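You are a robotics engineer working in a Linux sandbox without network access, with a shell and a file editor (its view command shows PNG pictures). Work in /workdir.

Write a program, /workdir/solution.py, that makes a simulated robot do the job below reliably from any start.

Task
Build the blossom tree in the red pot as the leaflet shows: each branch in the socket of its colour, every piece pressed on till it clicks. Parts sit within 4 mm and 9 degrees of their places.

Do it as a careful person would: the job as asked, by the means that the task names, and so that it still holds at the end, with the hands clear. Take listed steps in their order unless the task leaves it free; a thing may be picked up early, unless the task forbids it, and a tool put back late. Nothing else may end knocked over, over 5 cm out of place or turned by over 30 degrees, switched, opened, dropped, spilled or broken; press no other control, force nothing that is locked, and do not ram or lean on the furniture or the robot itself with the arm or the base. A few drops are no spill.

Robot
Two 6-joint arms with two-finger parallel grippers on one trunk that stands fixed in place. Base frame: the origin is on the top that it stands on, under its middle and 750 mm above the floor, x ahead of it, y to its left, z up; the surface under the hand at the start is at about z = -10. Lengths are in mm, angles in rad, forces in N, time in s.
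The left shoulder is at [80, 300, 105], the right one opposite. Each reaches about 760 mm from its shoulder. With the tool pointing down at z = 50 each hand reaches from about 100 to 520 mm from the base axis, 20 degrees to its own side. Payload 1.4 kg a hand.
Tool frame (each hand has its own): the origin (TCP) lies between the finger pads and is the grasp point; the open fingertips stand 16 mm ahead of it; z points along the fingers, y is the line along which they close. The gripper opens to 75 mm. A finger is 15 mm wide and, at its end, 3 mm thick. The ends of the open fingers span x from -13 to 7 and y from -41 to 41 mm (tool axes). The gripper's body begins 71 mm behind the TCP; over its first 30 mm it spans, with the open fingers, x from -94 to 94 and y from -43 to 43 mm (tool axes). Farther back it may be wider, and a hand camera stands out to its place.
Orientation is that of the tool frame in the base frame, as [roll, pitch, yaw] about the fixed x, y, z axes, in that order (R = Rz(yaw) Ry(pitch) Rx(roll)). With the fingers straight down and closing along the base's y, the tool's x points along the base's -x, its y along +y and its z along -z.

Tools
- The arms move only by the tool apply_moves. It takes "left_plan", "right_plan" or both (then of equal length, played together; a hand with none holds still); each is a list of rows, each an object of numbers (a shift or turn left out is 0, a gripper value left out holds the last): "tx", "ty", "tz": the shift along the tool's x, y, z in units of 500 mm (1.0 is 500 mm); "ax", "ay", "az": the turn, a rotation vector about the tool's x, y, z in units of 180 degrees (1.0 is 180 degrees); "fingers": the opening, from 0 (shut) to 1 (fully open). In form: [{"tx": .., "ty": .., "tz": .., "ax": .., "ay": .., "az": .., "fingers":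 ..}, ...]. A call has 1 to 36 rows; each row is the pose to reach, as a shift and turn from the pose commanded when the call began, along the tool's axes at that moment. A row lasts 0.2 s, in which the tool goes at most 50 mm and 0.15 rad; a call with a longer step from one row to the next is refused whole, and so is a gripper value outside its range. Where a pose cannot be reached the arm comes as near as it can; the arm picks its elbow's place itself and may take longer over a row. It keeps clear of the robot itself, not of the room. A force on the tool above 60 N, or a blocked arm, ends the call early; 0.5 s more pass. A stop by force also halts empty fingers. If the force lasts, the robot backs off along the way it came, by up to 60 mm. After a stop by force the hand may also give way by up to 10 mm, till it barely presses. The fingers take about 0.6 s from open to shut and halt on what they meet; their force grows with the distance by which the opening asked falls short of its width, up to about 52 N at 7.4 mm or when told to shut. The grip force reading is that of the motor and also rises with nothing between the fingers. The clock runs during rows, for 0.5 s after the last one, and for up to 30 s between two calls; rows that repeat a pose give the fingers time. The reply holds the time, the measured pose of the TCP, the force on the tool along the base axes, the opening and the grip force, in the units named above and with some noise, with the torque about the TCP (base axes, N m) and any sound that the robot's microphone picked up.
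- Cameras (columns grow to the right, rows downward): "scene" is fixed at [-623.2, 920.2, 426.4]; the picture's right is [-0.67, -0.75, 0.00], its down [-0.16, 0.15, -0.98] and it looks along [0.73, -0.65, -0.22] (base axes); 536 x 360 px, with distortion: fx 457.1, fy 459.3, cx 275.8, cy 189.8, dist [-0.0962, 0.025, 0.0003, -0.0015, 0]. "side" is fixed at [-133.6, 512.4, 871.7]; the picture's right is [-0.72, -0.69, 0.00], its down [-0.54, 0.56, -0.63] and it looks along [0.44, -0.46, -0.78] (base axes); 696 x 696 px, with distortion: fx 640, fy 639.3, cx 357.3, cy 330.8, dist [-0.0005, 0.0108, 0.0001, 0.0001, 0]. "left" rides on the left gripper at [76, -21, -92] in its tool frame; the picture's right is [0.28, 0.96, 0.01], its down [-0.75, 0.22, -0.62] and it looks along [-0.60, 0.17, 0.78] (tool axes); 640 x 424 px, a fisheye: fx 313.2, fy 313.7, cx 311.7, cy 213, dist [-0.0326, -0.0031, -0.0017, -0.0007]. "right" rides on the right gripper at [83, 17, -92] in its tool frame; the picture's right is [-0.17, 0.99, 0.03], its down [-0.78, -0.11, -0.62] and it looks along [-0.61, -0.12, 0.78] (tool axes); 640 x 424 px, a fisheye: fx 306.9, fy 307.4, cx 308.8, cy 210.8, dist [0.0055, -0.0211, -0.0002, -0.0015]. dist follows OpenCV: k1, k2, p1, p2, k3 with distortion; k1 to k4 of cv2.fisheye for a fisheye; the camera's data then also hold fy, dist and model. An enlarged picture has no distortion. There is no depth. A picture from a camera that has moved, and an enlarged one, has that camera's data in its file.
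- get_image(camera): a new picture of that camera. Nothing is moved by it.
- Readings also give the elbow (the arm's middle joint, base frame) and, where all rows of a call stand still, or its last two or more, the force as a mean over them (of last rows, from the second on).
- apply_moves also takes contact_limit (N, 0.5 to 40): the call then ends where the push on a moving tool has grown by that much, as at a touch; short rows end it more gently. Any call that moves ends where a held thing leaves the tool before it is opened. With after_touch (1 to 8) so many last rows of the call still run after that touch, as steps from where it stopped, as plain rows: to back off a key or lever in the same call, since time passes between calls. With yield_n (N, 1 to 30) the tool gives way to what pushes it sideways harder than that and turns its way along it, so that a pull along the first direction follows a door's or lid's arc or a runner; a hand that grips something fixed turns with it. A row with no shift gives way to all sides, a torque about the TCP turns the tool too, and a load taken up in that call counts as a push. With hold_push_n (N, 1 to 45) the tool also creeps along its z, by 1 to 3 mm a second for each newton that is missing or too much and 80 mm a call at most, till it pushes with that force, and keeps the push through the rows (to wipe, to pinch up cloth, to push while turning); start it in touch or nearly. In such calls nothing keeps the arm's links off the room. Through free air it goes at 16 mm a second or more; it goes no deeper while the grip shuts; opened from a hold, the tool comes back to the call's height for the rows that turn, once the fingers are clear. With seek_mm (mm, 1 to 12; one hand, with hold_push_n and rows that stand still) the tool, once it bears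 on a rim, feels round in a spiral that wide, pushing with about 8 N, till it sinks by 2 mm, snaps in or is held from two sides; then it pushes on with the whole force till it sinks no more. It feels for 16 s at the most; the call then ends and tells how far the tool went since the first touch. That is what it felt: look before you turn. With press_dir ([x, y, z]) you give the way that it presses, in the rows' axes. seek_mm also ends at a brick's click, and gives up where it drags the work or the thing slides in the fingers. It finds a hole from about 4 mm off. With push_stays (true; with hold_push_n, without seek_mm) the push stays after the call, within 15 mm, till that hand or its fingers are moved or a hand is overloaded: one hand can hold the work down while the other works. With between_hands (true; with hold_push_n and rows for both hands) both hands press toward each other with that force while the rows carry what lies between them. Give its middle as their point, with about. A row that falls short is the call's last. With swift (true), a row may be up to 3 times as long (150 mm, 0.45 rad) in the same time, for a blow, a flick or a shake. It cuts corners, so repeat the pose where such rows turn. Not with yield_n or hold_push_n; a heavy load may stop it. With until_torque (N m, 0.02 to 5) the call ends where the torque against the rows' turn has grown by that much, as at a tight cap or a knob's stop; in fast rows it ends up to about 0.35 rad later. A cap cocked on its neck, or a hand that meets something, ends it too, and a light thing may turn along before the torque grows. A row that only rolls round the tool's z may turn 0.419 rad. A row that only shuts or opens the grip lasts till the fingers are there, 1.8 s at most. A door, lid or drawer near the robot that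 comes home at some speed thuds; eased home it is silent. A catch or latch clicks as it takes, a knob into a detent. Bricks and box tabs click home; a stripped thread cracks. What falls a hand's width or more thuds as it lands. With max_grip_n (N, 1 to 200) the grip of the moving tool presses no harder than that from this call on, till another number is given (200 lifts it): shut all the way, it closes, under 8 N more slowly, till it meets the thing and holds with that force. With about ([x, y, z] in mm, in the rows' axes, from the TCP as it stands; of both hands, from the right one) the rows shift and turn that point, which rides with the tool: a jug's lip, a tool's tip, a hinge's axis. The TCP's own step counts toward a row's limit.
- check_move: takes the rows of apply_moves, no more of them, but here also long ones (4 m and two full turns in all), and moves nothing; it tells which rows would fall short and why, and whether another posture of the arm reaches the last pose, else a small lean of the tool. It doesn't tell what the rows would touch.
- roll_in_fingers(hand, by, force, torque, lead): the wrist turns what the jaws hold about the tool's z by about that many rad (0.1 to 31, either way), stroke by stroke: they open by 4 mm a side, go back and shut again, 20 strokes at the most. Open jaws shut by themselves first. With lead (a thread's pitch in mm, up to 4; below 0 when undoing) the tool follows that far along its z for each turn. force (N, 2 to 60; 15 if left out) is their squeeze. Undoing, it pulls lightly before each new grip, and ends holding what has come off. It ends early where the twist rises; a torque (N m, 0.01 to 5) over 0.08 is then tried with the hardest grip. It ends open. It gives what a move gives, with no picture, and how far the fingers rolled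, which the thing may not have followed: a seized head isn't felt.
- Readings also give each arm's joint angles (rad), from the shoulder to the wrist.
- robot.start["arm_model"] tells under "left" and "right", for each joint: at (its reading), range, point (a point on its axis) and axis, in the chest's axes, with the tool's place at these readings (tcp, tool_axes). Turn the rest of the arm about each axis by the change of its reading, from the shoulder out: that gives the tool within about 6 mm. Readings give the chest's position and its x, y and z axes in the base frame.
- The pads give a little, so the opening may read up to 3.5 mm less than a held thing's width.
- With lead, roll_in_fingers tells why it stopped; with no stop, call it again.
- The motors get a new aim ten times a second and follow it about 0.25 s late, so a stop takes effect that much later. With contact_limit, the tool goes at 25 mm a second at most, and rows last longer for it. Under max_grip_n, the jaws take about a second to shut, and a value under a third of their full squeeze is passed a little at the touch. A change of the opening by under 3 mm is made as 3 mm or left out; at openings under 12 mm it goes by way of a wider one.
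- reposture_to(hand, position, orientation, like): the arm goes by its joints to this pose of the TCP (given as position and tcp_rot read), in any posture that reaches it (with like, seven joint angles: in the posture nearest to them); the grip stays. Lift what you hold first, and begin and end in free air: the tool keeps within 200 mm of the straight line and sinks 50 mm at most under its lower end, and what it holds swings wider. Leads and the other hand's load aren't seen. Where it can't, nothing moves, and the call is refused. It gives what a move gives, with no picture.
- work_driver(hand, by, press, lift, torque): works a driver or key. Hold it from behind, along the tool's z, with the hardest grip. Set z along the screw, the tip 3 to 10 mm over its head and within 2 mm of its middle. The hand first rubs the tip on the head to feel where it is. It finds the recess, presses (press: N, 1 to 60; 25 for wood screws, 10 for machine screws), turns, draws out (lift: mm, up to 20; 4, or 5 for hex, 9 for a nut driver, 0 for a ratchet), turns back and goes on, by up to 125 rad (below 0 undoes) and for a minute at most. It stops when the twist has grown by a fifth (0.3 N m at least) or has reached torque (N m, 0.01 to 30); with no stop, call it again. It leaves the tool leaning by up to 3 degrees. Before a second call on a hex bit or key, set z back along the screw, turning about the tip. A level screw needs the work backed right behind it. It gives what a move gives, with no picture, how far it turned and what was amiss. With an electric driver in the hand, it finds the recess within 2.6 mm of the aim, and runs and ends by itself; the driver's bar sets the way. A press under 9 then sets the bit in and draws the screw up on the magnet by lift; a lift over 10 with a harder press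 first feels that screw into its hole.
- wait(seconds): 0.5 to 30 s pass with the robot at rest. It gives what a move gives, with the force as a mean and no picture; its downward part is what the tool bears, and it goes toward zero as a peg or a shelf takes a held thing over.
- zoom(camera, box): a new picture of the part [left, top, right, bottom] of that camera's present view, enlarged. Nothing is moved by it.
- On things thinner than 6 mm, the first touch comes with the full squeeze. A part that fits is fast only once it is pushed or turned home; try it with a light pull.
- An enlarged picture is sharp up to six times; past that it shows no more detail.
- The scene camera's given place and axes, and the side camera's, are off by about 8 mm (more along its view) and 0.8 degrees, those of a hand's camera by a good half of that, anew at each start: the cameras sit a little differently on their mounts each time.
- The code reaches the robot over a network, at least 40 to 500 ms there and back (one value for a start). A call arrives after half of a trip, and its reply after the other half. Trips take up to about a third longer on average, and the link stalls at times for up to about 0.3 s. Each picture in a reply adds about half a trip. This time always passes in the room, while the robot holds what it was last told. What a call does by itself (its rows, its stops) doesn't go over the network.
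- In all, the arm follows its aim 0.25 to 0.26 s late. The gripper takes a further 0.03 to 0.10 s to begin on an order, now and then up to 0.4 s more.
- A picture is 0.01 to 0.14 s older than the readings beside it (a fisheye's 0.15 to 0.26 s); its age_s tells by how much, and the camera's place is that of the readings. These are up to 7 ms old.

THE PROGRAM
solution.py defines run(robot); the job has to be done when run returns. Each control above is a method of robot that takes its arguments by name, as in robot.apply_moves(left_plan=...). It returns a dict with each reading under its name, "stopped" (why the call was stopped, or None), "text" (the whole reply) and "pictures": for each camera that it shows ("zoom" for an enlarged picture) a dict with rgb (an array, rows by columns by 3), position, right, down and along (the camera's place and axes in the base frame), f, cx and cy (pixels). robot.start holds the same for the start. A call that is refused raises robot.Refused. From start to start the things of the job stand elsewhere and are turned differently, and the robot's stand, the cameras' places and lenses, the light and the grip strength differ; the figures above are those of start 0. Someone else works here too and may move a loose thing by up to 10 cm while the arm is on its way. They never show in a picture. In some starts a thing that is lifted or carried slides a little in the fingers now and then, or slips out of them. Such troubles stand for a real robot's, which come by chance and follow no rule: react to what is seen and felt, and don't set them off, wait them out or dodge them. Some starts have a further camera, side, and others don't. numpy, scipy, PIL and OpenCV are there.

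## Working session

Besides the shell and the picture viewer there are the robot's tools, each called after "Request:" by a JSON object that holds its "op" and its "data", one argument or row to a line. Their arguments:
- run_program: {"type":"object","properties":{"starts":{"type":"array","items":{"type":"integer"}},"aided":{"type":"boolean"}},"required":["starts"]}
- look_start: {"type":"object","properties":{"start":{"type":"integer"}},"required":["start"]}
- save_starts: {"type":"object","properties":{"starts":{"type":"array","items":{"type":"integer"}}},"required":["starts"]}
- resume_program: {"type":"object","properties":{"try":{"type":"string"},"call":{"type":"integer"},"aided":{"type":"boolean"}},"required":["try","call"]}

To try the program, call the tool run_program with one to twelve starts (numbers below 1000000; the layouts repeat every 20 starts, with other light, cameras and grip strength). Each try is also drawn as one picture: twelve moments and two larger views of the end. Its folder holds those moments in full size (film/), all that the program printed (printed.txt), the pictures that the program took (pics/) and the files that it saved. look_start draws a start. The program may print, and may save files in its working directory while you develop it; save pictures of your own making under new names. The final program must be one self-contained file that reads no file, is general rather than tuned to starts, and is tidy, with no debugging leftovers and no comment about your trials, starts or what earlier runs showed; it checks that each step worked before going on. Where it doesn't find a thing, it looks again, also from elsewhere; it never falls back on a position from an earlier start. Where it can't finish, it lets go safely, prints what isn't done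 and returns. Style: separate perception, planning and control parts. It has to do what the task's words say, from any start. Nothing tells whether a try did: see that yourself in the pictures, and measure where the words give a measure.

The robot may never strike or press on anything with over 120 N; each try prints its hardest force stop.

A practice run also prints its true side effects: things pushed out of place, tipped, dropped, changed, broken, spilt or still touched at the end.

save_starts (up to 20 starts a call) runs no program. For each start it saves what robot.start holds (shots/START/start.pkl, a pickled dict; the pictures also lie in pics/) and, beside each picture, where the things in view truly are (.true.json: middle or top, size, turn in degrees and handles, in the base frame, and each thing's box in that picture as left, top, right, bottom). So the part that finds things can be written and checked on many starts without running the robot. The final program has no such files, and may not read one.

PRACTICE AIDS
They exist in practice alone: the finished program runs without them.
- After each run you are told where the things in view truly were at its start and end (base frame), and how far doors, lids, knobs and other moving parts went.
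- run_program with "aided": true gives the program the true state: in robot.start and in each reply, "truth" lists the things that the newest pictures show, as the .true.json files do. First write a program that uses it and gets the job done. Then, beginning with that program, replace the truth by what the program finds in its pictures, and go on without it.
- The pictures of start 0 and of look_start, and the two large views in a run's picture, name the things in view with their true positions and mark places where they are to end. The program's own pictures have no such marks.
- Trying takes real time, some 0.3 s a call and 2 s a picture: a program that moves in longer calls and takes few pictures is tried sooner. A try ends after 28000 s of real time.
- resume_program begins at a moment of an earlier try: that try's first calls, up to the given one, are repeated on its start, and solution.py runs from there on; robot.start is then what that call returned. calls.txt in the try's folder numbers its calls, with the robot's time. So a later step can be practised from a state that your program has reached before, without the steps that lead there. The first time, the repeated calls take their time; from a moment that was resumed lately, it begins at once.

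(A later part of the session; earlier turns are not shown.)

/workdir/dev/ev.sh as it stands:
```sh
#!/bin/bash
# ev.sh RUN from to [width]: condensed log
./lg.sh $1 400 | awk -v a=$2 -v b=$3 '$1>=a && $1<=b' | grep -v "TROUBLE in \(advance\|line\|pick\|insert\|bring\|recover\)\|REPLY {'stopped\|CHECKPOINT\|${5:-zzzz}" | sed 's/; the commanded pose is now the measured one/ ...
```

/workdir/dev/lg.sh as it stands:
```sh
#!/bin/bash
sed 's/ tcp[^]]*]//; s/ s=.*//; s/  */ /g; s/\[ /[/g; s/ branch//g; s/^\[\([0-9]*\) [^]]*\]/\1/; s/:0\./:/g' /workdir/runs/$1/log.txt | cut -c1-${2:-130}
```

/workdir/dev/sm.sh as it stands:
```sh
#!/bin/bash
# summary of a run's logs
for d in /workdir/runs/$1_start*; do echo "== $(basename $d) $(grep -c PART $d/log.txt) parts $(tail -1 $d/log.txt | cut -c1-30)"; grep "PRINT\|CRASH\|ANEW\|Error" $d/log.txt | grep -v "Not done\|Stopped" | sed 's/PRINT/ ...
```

Request:
{"op": "run_program", "data": {
  "starts": [40,41,42,43,44,45,46,47,48,49,50,51]
}}

```text
start 40: the program ran to its end; ended at 1435 s after 651 calls; force stops 0; side effects: none; picture: runs/043_start40/film.png
truly, at the start (base frame, mm): tree trunk middle [414.0, 143.0, 73.0], turned -88.0 degrees; red banded branch middle [276.0, 419.0, 30.0], turned -60.0 degrees; blue banded branch middle [373.0, 289.0, 30.0], turned 67.0 degrees; white banded branch middle [369.0, 429.0, 30.0], turned -136.0 degrees; green banded branch middle [280.0, 294.0, 30.0], turned 140.0 degrees; yellow blossom middle [305.0, -120.0, 11.0], turned -82.0 degrees; yellow blossom middle [405.0, -253.0, 11.0], turned -94.0 degrees; yellow blossom middle [298.0, -240.0, 11.0], turned -99.0 degrees; yellow blossom middle [371.0, -357.0, 11.0], turned -71.0 degrees; green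 leaf sprig middle [280.0, -304.0, 11.0], turned -97.0 degrees; yellow blossom middle [414.0, -118.0, 11.0], turned -102.0 degrees; yellow blossom middle [305.0, -185.0, 11.0], turned -88.0 degrees; green leaf sprig middle [330.0, -307.0, 11.0], turned -79.0 degrees; yellow blossom middle [342.0, -247.0, 11.0], turned -94.0 degrees; yellow blossom middle [426.0, -294.0, 11.0], turned -78.0 degrees; green leaf sprig middle [352.0, -183.0, 11.0], turned -91.0 degrees
truly, at the end (base frame, mm): tree trunk middle [286.0, 133.0, 94.0], turned -80.0 degrees; red banded branch middle [257.0, 56.0, 92.0], turned -81.0 degrees; blue banded branch middle [237.0, 194.0, 102.0], turned -80.0 degrees; white banded branch middle [343.0, 93.0, 118.0], turned -82.0 degrees; green banded branch middle [324.0, 187.0, 128.0], turned -80.0 degrees; yellow blossom middle [208.0, 234.0, 133.0], turned -63.0 degrees; yellow blossom middle [383.0, 68.0, 149.0], turned 3.0 degrees; yellow blossom middle [282.0, 47.0, 129.0], turned 3.0 degrees; yellow blossom middle [241.0, 6.0, 123.0], turned 0.0 degrees; green leaf sprig middle [230.0, 63.0, 117.0], turned -72.0 degrees; yellow blossom middle [350.0, 222.0, 158.0], turned -60.0 degrees; yellow blossom middle [358.0, 115.0, 154.0], turned 3.0 degrees; green leaf sprig middle [330.0, 69.0, 143.0], turned -30.0 degrees; yellow blossom middle [215.0, 179.0, 139.0], turned -19.0 degrees; yellow blossom middle [282.0, 107.0, 164.0], turned 13.0 degrees; green leaf sprig middle [347.0, 171.0, 152.0], turned -91.0 degrees

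start 41: the program ran to its end; ended at 1723 s after 698 calls; force stops 0; side effects: none; picture: runs/043_start41/film.png
truly, at the start (base frame, mm): tree trunk middle [419.0, 71.0, 82.0], turned -96.0 degrees; red banded branch middle [317.0, 362.0, 39.0], turned -68.0 degrees; blue banded branch middle [397.0, 221.0, 39.0], turned 59.0 degrees; white banded branch middle [411.0, 360.0, 39.0], turned -144.0 degrees; green banded branch middle [304.0, 238.0, 39.0], turned 132.0 degrees; yellow blossom middle [358.0, -258.0, 20.0], turned -97.0 degrees; yellow blossom middle [234.0, -361.0, 20.0], turned -104.0 degrees; yellow blossom middle [234.0, -314.0, 20.0], turned -82.0 degrees; yellow blossom middle [302.0, -423.0, 20.0], turned -78.0 degrees; green leaf sprig middle [345.0, -387.0, 20.0], turned -104.0 degrees; yellow blossom middle [300.0, -309.0, 20.0], turned -108.0 degrees; yellow blossom middle [250.0, -420.0, 20.0], turned -96.0 degrees; green leaf sprig middle [262.0, -236.0, 20.0], turned -106.0 degrees; yellow blossom middle [383.0, -212.0, 20.0], turned -82.0 degrees; yellow blossom middle [357.0, -321.0, 20.0], turned -111.0 degrees; green leaf sprig middle [309.0, -259.0, 20.0], turned -101.0 degrees
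truly, at the end (base frame, mm): tree trunk middle [302.0, 68.0, 103.0], turned -97.0 degrees; red banded branch middle [251.0, 2.0, 102.0], turned -98.0 degrees; blue banded branch middle [271.0, 141.0, 111.0], turned -96.0 degrees; white banded branch middle [345.0, 13.0, 127.0], turned -98.0 degrees; green banded branch middle [354.0, 109.0, 137.0], turned -97.0 degrees; yellow blossom middle [292.0, 93.0, 186.0], turned 0.0 degrees; yellow blossom middle [272.0, -14.0, 138.0], turned 16.0 degrees; yellow blossom middle [221.0, -41.0, 132.0], turned 16.0 degrees; yellow blossom middle [376.0, -22.0, 158.0], turned -14.0 degrees; green leaf sprig middle [325.0, -7.0, 152.0], turned -88.0 degrees; yellow blossom middle [366.0, 30.0, 164.0], turned -88.0 degrees; yellow blossom middle [246.0, 132.0, 148.0], turned -79.0 degrees; green leaf sprig middle [227.0, 17.0, 126.0], turned -89.0 degrees; yellow blossom middle [389.0, 136.0, 168.0], turned -62.0 degrees; yellow blossom middle [290.0, 44.0, 174.0], turned -75.0 degrees; green leaf sprig middle [297.0, 152.0, 136.0], turned -5.0 degrees

start 42: the program ran to its end; ended at 555 s after 217 calls; force stops 0; side effects: none; picture: runs/043_start42/film.png
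truly, at the start (base frame, mm): tree trunk middle [390.0, 158.0, 73.0], turned -84.0 degrees; red banded branch middle [236.0, 427.0, 33.0], turned -56.0 degrees; blue banded branch middle [335.0, 304.0, 33.0], turned 71.0 degrees; white banded branch middle [322.0, 442.0, 33.0], turned -132.0 degrees; green banded branch middle [248.0, 302.0, 33.0], turned 144.0 degrees; yellow blossom middle [360.0, -236.0, 15.0], turned -92.0 degrees; yellow blossom middle [293.0, -287.0, 15.0], turned -82.0 degrees; yellow blossom middle [352.0, -168.0, 15.0], turned -71.0 degrees; yellow blossom middle [414.0, -216.0, 15.0], turned -100.0 degrees; green leaf sprig middle [378.0, -325.0, 15.0], turned -85.0 degrees; yellow blossom middle [302.0, -179.0, 15.0], turned -83.0 degrees; yellow blossom middle [304.0, -232.0, 15.0], turned -77.0 degrees; green leaf sprig middle [288.0, -129.0, 15.0], turned -77.0 degrees; yellow blossom middle [413.0, -169.0, 15.0], turned -91.0 degrees; yellow blossom middle [414.0, -296.0, 15.0], turned -73.0 degrees; green leaf sprig middle [300.0, -352.0, 15.0], turned -74.0 degrees
truly, at the end (base frame, mm): tree trunk middle [277.0, 157.0, 93.0], turned -80.0 degrees; red banded branch middle [250.0, 84.0, 91.0], turned -81.0 degrees; blue banded branch middle [231.0, 214.0, 100.0], turned -80.0 degrees; white banded branch middle [322.0, 442.0, 33.0], turned -132.0 degrees; green banded branch middle [349.0, 283.0, 8.0], turned 43.0 degrees; yellow blossom middle [360.0, -236.0, 15.0], turned -92.0 degrees; yellow blossom middle [293.0, -287.0, 15.0], turned -82.0 degrees; yellow blossom middle [352.0, -168.0, 15.0], turned -71.0 degrees; yellow blossom middle [414.0, -216.0, 15.0], turned -100.0 degrees; green leaf sprig middle [378.0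, -325.0, 15.0], turned -85.0 degrees; yellow blossom middle [302.0, -179.0, 15.0], turned -83.0 degrees; yellow blossom middle [304.0, -232.0, 15.0], turned -77.0 degrees; green leaf sprig middle [288.0, -129.0, 15.0], turned -77.0 degrees; yellow blossom middle [413.0, -169.0, 15.0], turned -91.0 degrees; yellow blossom middle [414.0, -296.0, 15.0], turned -73.0 degrees; green leaf sprig middle [300.0, -352.0, 15.0], turned -74.0 degrees

start 43: the program ran to its end; ended at 1540 s after 718 calls; force stops 0; side effects: none; picture: runs/043_start43/film.png
truly, at the start (base frame, mm): tree trunk middle [403.0, 156.0, 78.0], turned -85.0 degrees; red banded branch middle [253.0, 427.0, 37.0], turned -57.0 degrees; blue banded branch middle [352.0, 302.0, 37.0], turned 70.0 degrees; white banded branch middle [341.0, 441.0, 37.0], turned -133.0 degrees; green banded branch middle [263.0, 302.0, 37.0], turned 143.0 degrees; yellow blossom middle [299.0, -133.0, 19.0], turned -85.0 degrees; yellow blossom middle [424.0, -170.0, 19.0], turned -76.0 degrees; yellow blossom middle [363.0, -187.0, 19.0], turned -93.0 degrees; yellow blossom middle [373.0, -352.0, 19.0], turned -76.0 degrees; green leaf sprig middle [344.0, -122.0, 19.0], turned -95.0 degrees; yellow blossom middle [313.0, -177.0, 19.0], turned -94.0 degrees; yellow blossom middle [362.0, -242.0, 19.0], turned -96.0 degrees; green leaf sprig middle [303.0, -338.0, 19.0], turned -92.0 degrees; yellow blossom middle [393.0, -134.0, 19.0], turned -74.0 degrees; yellow blossom middle [416.0, -303.0, 19.0], turned -101.0 degrees; green leaf sprig middle [313.0, -233.0, 19.0], turned -81.0 degrees
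truly, at the end (base frame, mm): tree trunk middle [290.0, 128.0, 98.0], turned -92.0 degrees; red banded branch middle [247.0, 62.0, 96.0], turned -94.0 degrees; blue banded branch middle [256.0, 196.0, 106.0], turned -92.0 degrees; white banded branch middle [336.0, 80.0, 121.0], turned -93.0 degrees; green banded branch middle [337.0, 171.0, 130.0], turned -92.0 degrees; yellow blossom middle [237.0, 239.0, 135.0], turned 44.0 degrees; yellow blossom middle [368.0, 199.0, 160.0], turned -60.0 degrees; yellow blossom middle [367.0, 49.0, 150.0], turned -10.0 degrees; yellow blossom middle [269.0, 49.0, 131.0], turned -13.0 degrees; green leaf sprig middle [280.0, 208.0, 129.0], turned -105.0 degrees; yellow blossom middle [233.0, 186.0, 141.0], turned -61.0 degrees; yellow blossom middle [354.0, 97.0, 156.0], turned -9.0 degrees; green leaf sprig middle [224.0, 74.0, 120.0], turned 51.0 degrees; yellow blossom middle [320.0, 191.0, 165.0], turned -31.0 degrees; yellow blossom middle [281.0, 105.0, 165.0], turned 4.0 degrees; green leaf sprig middle [355.0, 152.0, 154.0], turned -42.0 degrees

start 44: the program ran to its end; ended at 591 s after 274 calls; force stops 0; side effects: none; picture: runs/043_start44/film.png
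truly, at the start (base frame, mm): tree trunk middle [394.0, 94.0, 78.0], turned -93.0 degrees; red banded branch middle [283.0, 383.0, 37.0], turned -65.0 degrees; blue banded branch middle [363.0, 246.0, 37.0], turned 62.0 degrees; white banded branch middle [371.0, 385.0, 37.0], turned -141.0 degrees; green banded branch middle [275.0, 258.0, 37.0], turned 135.0 degrees; yellow blossom middle [261.0, -168.0, 19.0], turned -104.0 degrees; yellow blossom middle [245.0, -283.0, 19.0], turned -93.0 degrees; yellow blossom middle [295.0, -339.0, 19.0], turned -93.0 degrees; yellow blossom middle [300.0, -387.0, 19.0], turned -87.0 degrees; green leaf sprig middle [228.0, -396.0, 19.0], turned -103.0 degrees; yellow blossom middle [367.0, -226.0, 19.0], turned -76.0 degrees; yellow blossom middle [352.0, -282.0, 19.0], turned -93.0 degrees; green leaf sprig middle [257.0, -238.0, 19.0], turned -88.0 degrees; yellow blossom middle [302.0, -296.0, 19.0], turned -91.0 degrees; yellow blossom middle [335.0, -355.0, 19.0], turned -82.0 degrees; green leaf sprig middle [249.0, -328.0, 19.0], turned -82.0 degrees
truly, at the end (base frame, mm): tree trunk middle [490.0, 190.0, 98.0], turned -77.0 degrees; red banded branch middle [286.0, 373.0, 22.0], turned -59.0 degrees; blue banded branch middle [362.0, 244.0, 36.0], turned 62.0 degrees; white banded branch middle [369.0, 383.0, 36.0], turned -141.0 degrees; green banded branch middle [275.0, 258.0, 37.0], turned 135.0 degrees; yellow blossom middle [261.0, -168.0, 19.0], turned -104.0 degrees; yellow blossom middle [245.0, -283.0, 19.0], turned -93.0 degrees; yellow blossom middle [295.0, -339.0, 19.0], turned -93.0 degrees; yellow blossom middle [300.0, -387.0, 19.0], turned -87.0 degrees; green leaf sprig middle [228.0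, -396.0, 19.0], turned -103.0 degrees; yellow blossom middle [367.0, -226.0, 19.0], turned -76.0 degrees; yellow blossom middle [352.0, -282.0, 19.0], turned -93.0 degrees; green leaf sprig middle [257.0, -238.0, 19.0], turned -88.0 degrees; yellow blossom middle [302.0, -296.0, 19.0], turned -91.0 degrees; yellow blossom middle [335.0, -355.0, 19.0], turned -82.0 degrees; green leaf sprig middle [249.0, -328.0, 19.0], turned -82.0 degrees

start 45: the program ran to its end; ended at 1817 s after 766 calls; force stops 0; side effects: none; picture: runs/043_start45/film.png
truly, at the start (base frame, mm): tree trunk middle [344.0, 76.0, 78.0], turned -92.0 degrees; red banded branch middle [220.0, 358.0, 34.0], turned -64.0 degrees; blue banded branch middle [312.0, 224.0, 34.0], turned 63.0 degrees; white banded branch middle [316.0, 363.0, 34.0], turned -140.0 degrees; green banded branch middle [217.0, 234.0, 34.0], turned 136.0 degrees; yellow blossom middle [215.0, -177.0, 14.0], turned -107.0 degrees; yellow blossom middle [186.0, -374.0, 14.0], turned -85.0 degrees; yellow blossom middle [211.0, -311.0, 14.0], turned -88.0 degrees; yellow blossom middle [276.0, -419.0, 14.0], turned -76.0 degrees; green leaf sprig middle [295.0, -345.0, 14.0], turned -101.0 degrees; yellow blossom middle [270.0, -191.0, 14.0], turned -85.0 degrees; yellow blossom middle [243.0, -385.0, 14.0], turned -90.0 degrees; green leaf sprig middle [268.0, -300.0, 14.0], turned -98.0 degrees; yellow blossom middle [333.0, -194.0, 14.0], turned -90.0 degrees; yellow blossom middle [208.0, -417.0, 14.0], turned -81.0 degrees; green leaf sprig middle [208.0, -255.0, 14.0], turned -96.0 degrees
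truly, at the end (base frame, mm): tree trunk middle [206.0, 65.0, 100.0], turned -88.0 degrees; red banded branch middle [166.0, -10.0, 98.0], turned -89.0 degrees; blue banded branch middle [164.0, 135.0, 108.0], turned -88.0 degrees; white banded branch middle [260.0, 17.0, 124.0], turned -89.0 degrees; green banded branch middle [253.0, 115.0, 135.0], turned -88.0 degrees; yellow blossom middle [215.0, -177.0, 14.0], turned -107.0 degrees; yellow blossom middle [249.0, -63.0, 3.0], turned -13.0 degrees; yellow blossom middle [211.0, -311.0, 14.0], turned -88.0 degrees; yellow blossom middle [142.0, -58.0, 129.0], turned 67.0 degrees; green leaf sprig middle [139.0, 1.0, 123.0], turned 101.0 degrees; yellow blossom middle [-29.0, -315.0, 3.0], turned -64.0 degrees; yellow blossom middle [243.0, -385.0, 14.0], turned -90.0 degrees; green leaf sprig middle [268.0, -300.0, 14.0], turned -98.0 degrees; yellow blossom middle [314.0, -88.0, 3.0], turned -139.0 degrees; yellow blossom middle [190.0, -22.0, 136.0], turned 99.0 degrees; green leaf sprig middle [208.0, -255.0, 14.0], turned -96.0 degrees

start 46: the program ran to its end; ended at 2088 s after 865 calls; force stops 0; side effects: none; picture: runs/043_start46/film.png
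truly, at the start (base frame, mm): tree trunk middle [402.0, 22.0, 86.0], turned -103.0 degrees; red banded branch middle [339.0, 324.0, 42.0], turned -75.0 degrees; blue banded branch middle [402.0, 173.0, 42.0], turned 52.0 degrees; white banded branch middle [434.0, 309.0, 41.0], turned -151.0 degrees; green banded branch middle [310.0, 202.0, 41.0], turned 125.0 degrees; yellow blossom middle [181.0, -340.0, 22.0], turned -114.0 degrees; yellow blossom middle [181.0, -390.0, 22.0], turned -84.0 degrees; yellow blossom middle [270.0, -281.0, 22.0], turned -90.0 degrees; yellow blossom middle [224.0, -437.0, 22.0], turned -110.0 degrees; green leaf sprig middle [282.0, -360.0, 22.0], turned -122.0 degrees; yellow blossom middle [210.0, -261.0, 22.0], turned -96.0 degrees; yellow blossom middle [152.0, -445.0, 22.0], turned -102.0 degrees; green leaf sprig middle [242.0, -328.0, 22.0], turned -99.0 degrees; yellow blossom middle [333.0, -233.0, 22.0], turned -123.0 degrees; yellow blossom middle [281.0, -416.0, 22.0], turned -118.0 degrees; green leaf sprig middle [262.0, -233.0, 22.0], turned -106.0 degrees
truly, at the end (base frame, mm): tree trunk middle [261.0, 26.0, 108.0], turned -111.0 degrees; red banded branch middle [194.0, -26.0, 106.0], turned -113.0 degrees; blue banded branch middle [251.0, 107.0, 116.0], turned -111.0 degrees; white banded branch middle [290.0, -40.0, 132.0], turned -113.0 degrees; green banded branch middle [324.0, 53.0, 143.0], turned -111.0 degrees; yellow blossom middle [181.0, -340.0, 22.0], turned -114.0 degrees; yellow blossom middle [314.0, -97.0, 12.0], turned 161.0 degrees; yellow blossom middle [416.0, -104.0, 12.0], turned -51.0 degrees; yellow blossom middle [223.0, 105.0, 154.0], turned 97.0 degrees; green leaf sprig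 middle [265.0, -54.0, 158.0], turned -103.0 degrees; yellow blossom middle [312.0, -83.0, 164.0], turned -135.0 degrees; yellow blossom middle [211.0, -48.0, 143.0], turned -28.0 degrees; green leaf sprig middle [174.0, -5.0, 131.0], turned 31.0 degrees; yellow blossom middle [172.0, -100.0, 15.0], turned 4.0 degrees; yellow blossom middle [246.0, 158.0, 148.0], turned -79.0 degrees; green leaf sprig middle [336.0, 27.0, 168.0], turned -153.0 degrees

start 47: the program ran to its end; ended at 1468 s after 677 calls; force stops 0; side effects: none; picture: runs/043_start47/film.png
truly, at the start (base frame, mm): tree trunk middle [417.0, 42.0, 88.0], turned -101.0 degrees; red banded branch middle [338.0, 340.0, 42.0], turned -73.0 degrees; blue banded branch middle [409.0, 192.0, 42.0], turned 54.0 degrees; white banded branch middle [436.0, 329.0, 42.0], turned -149.0 degrees; green banded branch middle [315.0, 218.0, 42.0], turned 127.0 degrees; yellow blossom middle [235.0, -190.0, 22.0], turned -100.0 degrees; yellow blossom middle [213.0, -370.0, 22.0], turned -113.0 degrees; yellow blossom middle [271.0, -266.0, 22.0], turned -108.0 degrees; yellow blossom middle [347.0, -266.0, 22.0], turned -88.0 degrees; green leaf sprig middle [285.0, -215.0, 22.0], turned -93.0 degrees; yellow blossom middle [219.0, -265.0, 22.0], turned -96.0 degrees; yellow blossom middle [345.0, -326.0, 22.0], turned -93.0 degrees; green leaf sprig middle [258.0, -443.0, 22.0], turned -104.0 degrees; yellow blossom middle [341.0, -215.0, 22.0], turned -116.0 degrees; yellow blossom middle [198.0, -315.0, 22.0], turned -92.0 degrees; green leaf sprig middle [308.0, -375.0, 22.0], turned -98.0 degrees
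truly, at the end (base frame, mm): tree trunk middle [279.0, 39.0, 110.0], turned -101.0 degrees; red banded branch middle [220.0, -25.0, 108.0], turned -103.0 degrees; blue banded branch middle [254.0, 119.0, 118.0], turned -102.0 degrees; white banded branch middle [320.0, -21.0, 135.0], turned -103.0 degrees; green banded branch middle [337.0, 78.0, 145.0], turned -101.0 degrees; yellow blossom middle [241.0, 169.0, 150.0], turned 5.0 degrees; yellow blossom middle [265.0, 15.0, 184.0], turned 26.0 degrees; yellow blossom middle [349.0, -61.0, 167.0], turned -123.0 degrees; yellow blossom middle [185.0, -68.0, 140.0], turned -19.0 degrees; green leaf sprig middle [297.0, -40.0, 161.0], turned -18.0 degrees; yellow blossom middle [323.0, 103.0, 184.0], turned -113.0 degrees; yellow blossom middle [343.0, -6.0, 173.0], turned -18.0 degrees; green leaf sprig middle [282.0, 127.0, 144.0], turned -39.0 degrees; yellow blossom middle [242.0, -44.0, 146.0], turned -93.0 degrees; yellow blossom middle [271.0, 66.0, 196.0], turned -109.0 degrees; green leaf sprig middle [197.0, -8.0, 134.0], turned -91.0 degrees

start 48: the program ran to its end; ended at 2593 s after 957 calls; force stops 0; side effects: none; picture: runs/043_start48/film.png
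truly, at the start (base frame, mm): tree trunk middle [378.0, 207.0, 76.0], turned -78.0 degrees; red banded branch middle [196.0, 457.0, 35.0], turned -50.0 degrees; blue banded branch middle [309.0, 346.0, 35.0], turned 77.0 degrees; white banded branch middle [280.0, 482.0, 35.0], turned -126.0 degrees; green banded branch middle [221.0, 334.0, 35.0], turned 150.0 degrees; yellow blossom middle [341.0, -196.0, 17.0], turned -81.0 degrees; yellow blossom middle [347.0, -256.0, 17.0], turned -75.0 degrees; yellow blossom middle [374.0, -135.0, 17.0], turned -78.0 degrees; yellow blossom middle [406.0, -301.0, 17.0], turned -64.0 degrees; green leaf sprig middle [447.0, -180.0, 17.0], turned -88.0 degrees; yellow blossom middle [396.0, -191.0, 17.0], turned -88.0 degrees; yellow blossom middle [361.0, -304.0, 17.0], turned -74.0 degrees; green leaf sprig middle [333.0, -148.0, 17.0], turned -84.0 degrees; yellow blossom middle [425.0, -64.0, 17.0], turned -78.0 degrees; yellow blossom middle [448.0, -242.0, 17.0], turned -85.0 degrees; green leaf sprig middle [310.0, -104.0, 17.0], turned -85.0 degrees
truly, at the end (base frame, mm): tree trunk middle [295.0, 133.0, 95.0], turned -90.0 degrees; red banded branch middle [255.0, 66.0, 94.0], turned -91.0 degrees; blue banded branch middle [259.0, 199.0, 103.0], turned -90.0 degrees; white banded branch middle [342.0, 87.0, 118.0], turned -91.0 degrees; green banded branch middle [339.0, 178.0, 127.0], turned -90.0 degrees; yellow blossom middle [237.0, 188.0, 137.0], turned -31.0 degrees; yellow blossom middle [232.0, 22.0, 122.0], turned -10.0 degrees; yellow blossom middle [369.0, 206.0, 156.0], turned -30.0 degrees; yellow blossom middle [360.0, 105.0, 152.0], turned -10.0 degrees; green leaf sprig middle [325.0,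 66.0, 141.0], turned -7.0 degrees; yellow blossom middle [287.0, 110.0, 162.0], turned 7.0 degrees; yellow blossom middle [277.0, 54.0, 128.0], turned -10.0 degrees; green leaf sprig middle [231.0, 77.0, 117.0], turned -8.0 degrees; yellow blossom middle [323.0, 197.0, 162.0], turned -103.0 degrees; yellow blossom middle [283.0, 155.0, 173.0], turned 3.0 degrees; green leaf sprig middle [282.0, 211.0, 126.0], turned -133.0 degrees

start 49: the program ran to its end; ended at 1375 s after 616 calls; force stops 0; side effects: none; picture: runs/043_start49/film.png
truly, at the start (base frame, mm): tree trunk middle [396.0, 165.0, 74.0], turned -86.0 degrees; red banded branch middle [246.0, 436.0, 32.0], turned -58.0 degrees; blue banded branch middle [346.0, 311.0, 32.0], turned 69.0 degrees; white banded branch middle [335.0, 450.0, 32.0], turned -134.0 degrees; green banded branch middle [255.0, 311.0, 32.0], turned 142.0 degrees; yellow blossom middle [299.0, -111.0, 14.0], turned -75.0 degrees; yellow blossom middle [408.0, -168.0, 14.0], turned -77.0 degrees; yellow blossom middle [353.0, -175.0, 14.0], turned -77.0 degrees; yellow blossom middle [380.0, -317.0, 14.0], turned -94.0 degrees; green leaf sprig middle [310.0, -224.0, 14.0], turned -76.0 degrees; yellow blossom middle [361.0, -226.0, 14.0], turned -102.0 degrees; yellow blossom middle [301.0, -345.0, 14.0], turned -84.0 degrees; green leaf sprig middle [313.0, -154.0, 14.0], turned -67.0 degrees; yellow blossom middle [337.0, -284.0, 14.0], turned -93.0 degrees; yellow blossom middle [403.0, -279.0, 14.0], turned -87.0 degrees; green leaf sprig middle [294.0, -289.0, 14.0], turned -95.0 degrees
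truly, at the end (base frame, mm): tree trunk middle [287.0, 124.0, 94.0], turned -89.0 degrees; red banded branch middle [248.0, 55.0, 92.0], turned -90.0 degrees; blue banded branch middle [249.0, 191.0, 102.0], turned -89.0 degrees; white banded branch middle [336.0, 78.0, 117.0], turned -90.0 degrees; green banded branch middle [332.0, 171.0, 127.0], turned -89.0 degrees; yellow blossom middle [227.0, 233.0, 132.0], turned -104.0 degrees; yellow blossom middle [275.0, 147.0, 174.0], turned 5.0 degrees; yellow blossom middle [363.0, 200.0, 157.0], turned -29.0 degrees; yellow blossom middle [226.0, 179.0, 137.0], turned -73.0 degrees; green leaf sprig middle [272.0, 204.0, 126.0], turned -1.0 degrees; yellow blossom middle [354.0, 97.0, 153.0], turned -6.0 degrees; yellow blossom middle [271.0, 42.0, 128.0], turned -6.0 degrees; green leaf sprig middle [320.0, 56.0, 141.0], turned -8.0 degrees; yellow blossom middle [225.0, 9.0, 122.0], turned -6.0 degrees; yellow blossom middle [370.0, 48.0, 147.0], turned -6.0 degrees; green leaf sprig middle [223.0, 65.0, 116.0], turned -6.0 degrees

start 50: the program ran to its end; ended at 1755 s after 721 calls; force stops 0; side effects: none; picture: runs/043_start50/film.png
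truly, at the start (base frame, mm): tree trunk middle [413.0, 132.0, 84.0], turned -91.0 degrees; red banded branch middle [288.0, 414.0, 39.0], turned -63.0 degrees; blue banded branch middle [381.0, 279.0, 39.0], turned 64.0 degrees; white banded branch middle [384.0, 419.0, 39.0], turned -139.0 degrees; green banded branch middle [285.0, 289.0, 39.0], turned 137.0 degrees; yellow blossom middle [280.0, -143.0, 19.0], turned -82.0 degrees; yellow blossom middle [256.0, -305.0, 19.0], turned -96.0 degrees; yellow blossom middle [344.0, -195.0, 19.0], turned -90.0 degrees; yellow blossom middle [335.0, -378.0, 19.0], turned -92.0 degrees; green leaf sprig middle [388.0, -243.0, 19.0], turned -77.0 degrees; yellow blossom middle [283.0, -190.0, 19.0], turned -92.0 degrees; yellow blossom middle [253.0, -367.0, 19.0], turned -76.0 degrees; green leaf sprig middle [318.0, -251.0, 19.0], turned -79.0 degrees; yellow blossom middle [401.0, -135.0, 19.0], turned -82.0 degrees; yellow blossom middle [272.0, -258.0, 19.0], turned -92.0 degrees; green leaf sprig middle [395.0, -302.0, 19.0], turned -94.0 degrees
truly, at the end (base frame, mm): tree trunk middle [298.0, 107.0, 105.0], turned -81.0 degrees; red banded branch middle [266.0, 28.0, 104.0], turned -82.0 degrees; blue banded branch middle [248.0, 172.0, 114.0], turned -81.0 degrees; white banded branch middle [356.0, 65.0, 130.0], turned -83.0 degrees; green banded branch middle [338.0, 162.0, 140.0], turned -81.0 degrees; yellow blossom middle [396.0, 38.0, 162.0], turned -29.0 degrees; yellow blossom middle [248.0, -24.0, 135.0], turned -74.0 degrees; yellow blossom middle [372.0, 87.0, 168.0], turned 1.0 degrees; yellow blossom middle [293.0, 80.0, 178.0], turned 15.0 degrees; green leaf sprig middle [362.0, 145.0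, 166.0], turned 85.0 degrees; yellow blossom middle [219.0, 214.0, 145.0], turned -94.0 degrees; yellow blossom middle [292.0, 18.0, 141.0], turned 73.0 degrees; green leaf sprig middle [238.0, 36.0, 129.0], turned 1.0 degrees; yellow blossom middle [317.0, 180.0, 178.0], turned -62.0 degrees; yellow blossom middle [366.0, 198.0, 172.0], turned -47.0 degrees; green leaf sprig middle [341.0, 40.0, 156.0], turned -28.0 degrees

start 51: the program ran to its end; ended at 1940 s after 801 calls; force stops 0; side effects: none; picture: runs/043_start51/film.png
truly, at the start (base frame, mm): tree trunk middle [364.0, 218.0, 81.0], turned -76.0 degrees; red banded branch middle [167.0, 456.0, 37.0], turned -47.0 degrees; blue banded branch middle [292.0, 351.0, 37.0], turned 80.0 degrees; white banded branch middle [258.0, 486.0, 37.0], turned -123.0 degrees; green banded branch middle [198.0, 335.0, 37.0], turned 153.0 degrees; yellow blossom middle [312.0, -63.0, 17.0], turned -80.0 degrees; yellow blossom middle [403.0, -170.0, 17.0], turned -82.0 degrees; yellow blossom middle [372.0, -111.0, 17.0], turned -70.0 degrees; yellow blossom middle [408.0, -291.0, 17.0], turned -79.0 degrees; green leaf sprig middle [333.0, -188.0, 17.0], turned -76.0 degrees; yellow blossom middle [337.0, -237.0, 17.0], turned -82.0 degrees; yellow blossom middle [348.0, -307.0, 17.0], turned -95.0 degrees; green leaf sprig middle [330.0, -136.0, 17.0], turned -89.0 degrees; yellow blossom middle [451.0, -149.0, 17.0], turned -68.0 degrees; yellow blossom middle [427.0, -51.0, 17.0], turned -56.0 degrees; green leaf sprig middle [443.0, -210.0, 17.0], turned -74.0 degrees
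truly, at the end (base frame, mm): tree trunk middle [238.0, 166.0, 103.0], turned -97.0 degrees; red banded branch middle [186.0, 99.0, 101.0], turned -98.0 degrees; blue banded branch middle [208.0, 241.0, 111.0], turned -97.0 degrees; white banded branch middle [283.0, 110.0, 127.0], turned -98.0 degrees; green banded branch middle [291.0, 208.0, 137.0], turned -97.0 degrees; yellow blossom middle [182.0, 232.0, 148.0], turned -64.0 degrees; yellow blossom middle [226.0, 141.0, 174.0], turned 0.0 degrees; yellow blossom middle [191.0, 289.0, 142.0], turned -22.0 degrees; yellow blossom middle [304.0, 127.0, 164.0], turned -14.0 degrees; green leaf sprig middle [162.0, 114.0, 126.0], turned 58.0 degrees; yellow blossom middle [156.0, 55.0, 132.0], turned 15.0 degrees; yellow blossom middle [208.0, 83.0, 138.0], turned -90.0 degrees; green leaf sprig middle [262.0, 90.0, 152.0], turned -88.0 degrees; yellow blossom middle [228.0, 191.0, 187.0], turned -92.0 degrees; yellow blossom middle [276.0, 231.0, 175.0], turned -110.0 degrees; green leaf sprig middle [309.0, 186.0, 162.0], turned -81.0 degrees
```

```bash
cd /workdir/dev; ./sm.sh 043 130 12; cat mock_hard.txt | cut -c1-150 | tail -n +7 | grep "FAIL\|-[0-4])"
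```

```text
== 043_start40 19 parts [651 1435s 1756] end
158  red: the red does not sit right
== 043_start41 19 parts [698 1722s 1990] end
== 043_start42 4 parts [217 555s 882] end
192 ANEW aim [ 0.03 -0.32  0.37  1.32 -0.26 -1.79] at [-0.03 -0.21  0.04  1.43  0.17 -0.62]
193  green: stopped in row 16 (left hand): the held thing left the tool; the commanded pose is now the measured one
200 ANEW aim [-0.79 -0.1   0.08  1.41  0.    0.  ] at [-0.24 -0.1  -0.03  1.38  0.01 -0.01]
201  green: the arm fell short
202 ANEW aim [-0.24 -0.05 -0.18  1.49  0.01 -0.  ] at [-0.24 -0.1  -0.03  1.38  0.01 -0.01]
203  green: the arm fell short
204 ANEW aim [-0.24 -0.05 -0.18  1.49  0.01 -0.  ] at [-0.24 -0.1  -0.03  1.38  0.01 -0.01]
205  green: the arm fell short
206 ANEW aim [-0.24 -0.05 -0.18  1.49  0.01 -0.  ] at [-0.24 -0.09 -0.03  1.38  0.01 -0.01]
207  green: the arm fell short
208 ANEW aim [-0.24 -0.05 -0.19  1.49  0.01 -0.  ] at [-0.24 -0.1  -0.03  1.38  0.01 -0.01]
209  green: the arm fell short
== 043_start43 19 parts [718 1540s 1907] end
302  blossom on the red (tip): the blossom is not where it was
== 043_start44 1 parts [274 591s 785] end
95 ANEW aim [-0.88  0.12  0.27  1.21 -0.2   0.76] at [-0.88  0.03  0.17  1.16 -0.19  0.76]
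96  trunk: the arm fell short
139  trunk: the pot was not found
172  trunk: the trunk cannot be placed as it is held
198  trunk: the trunk does not go on
222  trunk: the trunk does not go on
246  trunk: the trunk does not go on
== 043_start45 10 parts [766 1817s 2053] end
110  blue: the blue cannot be placed as it is held
135  blue: the blue cannot be placed as it is held
367  blossom on the red (left): the blossom or its seat is not where it should be
555  blossom on the blue (left): the blossom or its seat is not where it should be
577  blossom on the blue (left): the blossom is not where it was
640  blossom on the blue (left): the blossom or its seat is not where it should be
682  blossom on the blue (left): there is too little room to grip the blossom
710 ANEW aim [ 1.34  0.58 -0.43  1.33  0.25 -0.69] at [ 1.34  0.52 -0.46  1.26  0.26 -0.7 ]
711  blossom on the blue (left): stopped in row 12 (right hand): the held thing left the tool; the commanded pose is now the measu
765  blossom on the blue (left): there is too little room to grip the blossom
== 043_start46 16 parts [865 2088s 2604] end
335  blossom on the red (left): the blossom or its seat is not where it should be
496 ANEW aim [ 1.09  0.4  -0.13  1.07  0.27 -0.42] at [ 1.09  0.34 -0.18  0.93  0.31 -0.43]
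497  blossom on the blue (left): stopped in row 5 (right hand): the held thing left the tool; the commanded pose is now the measur
783 ANEW aim [ 0.99  0.47 -0.31  1.14 -0.03  0.09] at [ 0.99  0.43 -0.34  1.03 -0.04  0.09]
784  blossom on the green (left): stopped in row 6 (right hand): the held thing left the tool; the commanded pose is now the measu
815  blossom on the green (left): the blossom is not where it was
827  blossom on the green (left): the blossom is not where it was
839  blossom on the green (left): the blossom is not where it was
851  blossom on the green (left): the blossom is not where it was
864  blossom on the green (left): the blossom is not where it was
== 043_start47 19 parts [677 1468s 1804] end
107  blue: the blue cannot be placed as it is held
378  blossom on the blue (left): the blossom is not where it was
== 043_start48 19 parts [957 2593s 2892] end
== 043_start49 19 parts [616 1375s 1688] end
== 043_start50 19 parts [721 1754s 2270] end
== 043_start51 19 parts [801 1940s 2294] end
111 ANEW aim [-0.64 -0.19  0.43  1.29 -0.17  0.64] at [-0.64 -0.24  0.37  1.26 -0.16  0.64]
112  trunk: the arm fell short
226  green: the green cannot be placed as it is held
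32 turn0 lllllr(rG5)r(r-9)r(rB6)l(l-9)l(l-9)>[240. -40.]l(r-0)r(r-9)r(rB3)r(rB4)l(lR4)l(l-9)l(lR5)rr 375s robot 1354s
```

```bash
cd /workdir/dev; ./ev.sh 043_start44 78 142 170 | head -60; echo; ./ev.sh 043_start51 100 122 170 | head -30
```

```text
78 locate 78 left loc trunk:90
79 line e[0.8 -0.1 0.2] l F[2 0 0] op31.2 g0 
80 grip l F[0 0 0] op14.6 g57 
81 line e[-1.1 0.5 -3.1] l F[-2 1 -2] op14.6 g56 
82 locate 82 left loc trunk:88
82 pick DONE False local[27.7 0.3 96.3 -163.9 0.5 88.9]
82 turn_seat left 0.69
84 bring DONE off[-0.5 -0.2 31. -0.2 0.1 -0. ] False local[27.7 0.3 96.3 -163.9 0.5 88.9]
86 see 85 left trunk:89 pot:95 
86 see 86 right trunk:84 pot:94 
86 watch off[-2. -1.2 31.4 -0.4 0.6 -0.1]
87 line e[-0.3 -0.7 -0.2] l F[2 -2 1] op14.6 g56 off[-0.3 -1.1 22.7 -0.2 0. -0.1]
89 see 88 left trunk:88 pot:93 
89 see 89 right trunk:80 pot:94 
89 watch off[0.1 -0.7 22.8 -0.2 0.3 0. ]
90 feel_down l F[1 -2 0] op14.6 g56 off[2. 0.8 11.1 0.2 -0.2 0.3]
91 line e[0.4 0.1 1.3] l F[2 -1 2] op14.6 g56 off[1.2 0.1 1.8 0. -0.5 -0. ]
91 press l [249. 69. 140. 179. 16. 85.] d [-0.6 2.6 -86.5] (10, 0.15) st [-0. 0.16 0.16 0.09 0.01 -0. ]
92 push [0. -0. 12.] 14.6 off[0.9 0.6 0.2 -0. -0.5 -0.3] tip [-0.4 0.5 -1.6] [-0. -0. -0.3] oth 0.6
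93 push [1. -0. 17.] 14.6 off[0.7 1.2 -0.7 0.2 -0.4 -0.1] tip [-0.4 0.9 -2.5] [0.2 0. -0.1] oth 0.2
94 push [-1. 0. 22.] 14.6 off[-1.6 3.1 -5.4 0.9 0.3 -0.4] tip [-1.7 1.8 -7.2] [0.9 0.7 -0.4] oth 1.1
95 REPLY {'left hand out of reach, approached as far as the arm can': 'row 5 (row 5: the arm would meet the other arm; short by 9.0 mm and 0.035 rad)', 'heard': 'snap'}
95 ANEW aim [-0.88 0.12 0.27 1.21 -0.2 0.76] at [-0.88 0.03 0.17 1.16 -0.19 0.76]
96 PRINT trunk: the arm fell short
97 line e[-1.4 1.6 -20.3] l F[0 1 -12] op14.6 g56 off[-3.1 6.1 4.5 2.4 1.2 -0.7]
98 line e[0.6 -1.3 -18.8] l F[-1 1 -13] op14.6 g56 off[-5.6 8. 25.9 4.2 3. -0.9]
99 line e[0.3 0.8 0.4] r F[1 0 1] op74.6 g0 off[-5.6 8. 25.9 4.2 3. -0.9]
100 locate 100 left loc trunk:83
103 see 103 right | miss
105 see 105 right | miss
109 see 107 right | miss
109 see 109 right | miss
109 see 107 right | miss
109 see 109 right | miss
109 see 107 right | miss
109 see 109 right | miss
119 see 111 right | miss
119 see 113 right | miss
119 see 115 right | miss
119 see 117 right | miss
119 see 119 right | miss
119 see 111 right | miss
119 see 113 right | miss
119 see 115 right | miss
119 see 117 right | miss
119 see 119 right | miss
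119 see 111 right | miss
119 see 113 right | miss
119 see 115 right | miss
119 see 117 right | miss
119 see 119 right | miss
129 see 121 right pot:43 
129 see 123 right | miss
129 see 125 right | miss
129 see 127 right | miss
129 see 129 right | miss
129 see 121 right | miss
129 see 123 right | miss
129 see 125 right | miss
129 see 127 right | miss

100 locate 100 left loc trunk:76
100 pick DONE False local[29.8 1. 102.4 -164.2 1.1 88.3]
100 turn_seat left 0.60
102 bring DONE off[1.7 0.9 30.6 -0. -0.4 -0.2] False local[29.8 1. 102.4 -164.2 1.1 88.3]
104 see 103 left trunk:85 pot:95 
104 see 104 right trunk:83 pot:90 
104 watch off[0.1 0.7 31.3 -0.2 0.1 -0.2]
105 line e[0.5 0.1 0. ] l F[3 -2 3] op15.9 g60 off[0.5 -0.4 24.4 -0.2 -0. 0.2]
107 see 106 left trunk:84 pot:97 
107 see 107 right trunk:86 pot:92 
107 watch off[-0.4 -0.1 24.7 -0.1 0.2 0.3]
108 feel_down l F[0 -2 -1] op15.9 g60 off[1.6 0.4 13.7 0.3 -0.4 0.1]
109 line e[0.5 -0.2 1.1] l F[0 -2 3] op15.9 g60 off[1.6 -0.1 1.6 0.1 -0.6 0. ]
109 press l [232. 164. 149. 180. 16. 103.] d [-1.9 3.6 -92.7] (10, 0.15) st [-0. 0.12 0.16 0.09 0. -0. ]
110 push [0. -0. 12.] 15.9 off[1.3 -0.1 0.8 -0.1 -0.5 -0.2] tip [-0.2 0.3 -0.9] [-0.2 0. -0.2] oth 0.6
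111 REPLY {'left hand out of reach, approached as far as the arm can': 'row 5 (row 5: the arm would meet the other arm; short by 5.0 mm and 0.017 rad)'}
111 ANEW aim [-0.64 -0.19 0.43 1.29 -0.17 0.64] at [-0.64 -0.24 0.37 1.26 -0.16 0.64]
112 PRINT trunk: the arm fell short
113 line e[-0.6 0.2 -1.2] l F[-1 1 -2] op15.9 g60 off[0.8 -0.1 25.2 -0.1 -0.6 -0. ]
114 line e[-0.2 -0.1 -1.6] l F[-1 2 -2] op15.6 g60 
115 locate 115 left loc trunk:86
118 see 118 right pot:93 
118 turn_seat left 0.62
121 bring DONE off[0.6 1.8 30.8 -0. -0.1 0.5] False local[30. -1.5 102.2 -164.1 -0.2 87.6]
```

```bash
cd /workdir/dev; ./ev.sh 043_start42 180 204 210 | head -60; grep -h "would\|out of reach" ../runs/04*/log.txt ../runs/03[6-9]*/log.txt | sed 's/.*(row [0-9]*: //; s/;.*//' | sort | uniq -c
```

```text
180 push [-2. 3. 2.] 0.0 off[0.5 0.3 1.4 -0.2 -0.5 -0.1] tip [1.3 1.3 -1.1] [0.5 -0.2 0.3] oth -0.5
181 line e[-0.2 2. -2.3] l F[1 0 -2] op0.0 g39 off[0.5 0.3 1.4 -0.2 -0.5 -0.1]
182 line e[0.7 -0.2 -1.5] l F[1 1 -1] op0.0 g39 off[0.5 0.3 1.4 -0.2 -0.5 -0.1]
183 see 183 left red:88 pot:89 trunk:80 blue:80 
183 watch off[0.5 0.4 0.4 -0.4 -0.3 0.1]
183 push_home DONE off[0.5 0.4 0.4 -0.4 -0.3 0.1] True local[-14.3 -25.6 35.6 -0.4 -0.3 -119.6]
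183 PART 3 green
185 locate 185 left loc green:83
186 line e[-0.4 -0.5 -1. ] l F[0 0 1] op17.0 g0 
187 locate 187 left loc green:86
188 line e[0.6 -0.8 0.7] l F[0 0 0] op17.0 g0 
189 grip l F[2 -2 3] op6.2 g56 
190 line e[-0.6 0.3 0.3] l F[-1 0 -2] op6.2 g56 
191 locate 191 left loc green:83
191 pick DONE False local[30.2 16.8 40.3 -167.8 9. -123.8]
191 turn_seat left 0.27
192 ANEW aim [0.03 -0.32 0.37 1.32 -0.26 -1.79] at [-0.03 -0.21 0.04 1.43 0.17 -0.62]
193 PRINT green: stopped in row 16 (left hand): the held thing left the tool
195 locate 195 left loc green:00
195 locate 195 left loc green:00
196 path right 30 None 2.3s
196 path right 20 3 0.8s
199 locate 199 right loc green:00
199 locate 199 right loc green:00
199 path left 30 None 0.8s
199 path left 20 4 0.6s
200 REPLY {'left hand out of reach, approached as far as the arm can': 'row 8 (row 8: the arm would meet the other arm; short by 30.0 mm and 0.122 rad)'}
200 ANEW aim [-0.79 -0.1 0.08 1.41 0. 0. ] at [-0.24 -0.1 -0.03 1.38 0.01 -0.01]
201 PRINT green: the arm fell short
202 REPLY {'left hand out of reach, approached as far as the arm can': 'row 1 (row 1: the arm would meet the other arm; short by 9.0 mm and 0.0 rad)'}
202 ANEW aim [-0.24 -0.05 -0.18 1.49 0.01 -0. ] at [-0.24 -0.1 -0.03 1.38 0.01 -0.01]
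203 PRINT green: the arm fell short
204 REPLY {'left hand out of reach, approached as far as the arm can': 'row 1 (row 1: the arm would meet the other arm; short by 8.0 mm and 0.0 rad)'}
204 ANEW aim [-0.24 -0.05 -0.18 1.49 0.01 -0. ] at [-0.24 -0.1 -0.03 1.38 0.01 -0.01]
      1 [393 879s 874] PRINT blossom on the blue branch (left): a pose is out of reach
      1 [393 879s 874] TROUBLE in advance a pose is out of reach
      1 [393 879s 874] TROUBLE in insert a pose is out of reach
      1 [393 879s 874] TROUBLE in line a pose is out of reach
      1 [403 905s 899] PRINT blossom on the blue branch (left): a pose is out of reach
      1 [403 905s 899] TROUBLE in advance a pose is out of reach
      1 [403 905s 899] TROUBLE in insert a pose is out of reach
      1 [403 905s 899] TROUBLE in line a pose is out of reach
      7 joint 4 at its end (1 is at the shoulder)
      3 the arm can't take that pose from this posture
     11 the arm would meet the other arm
```

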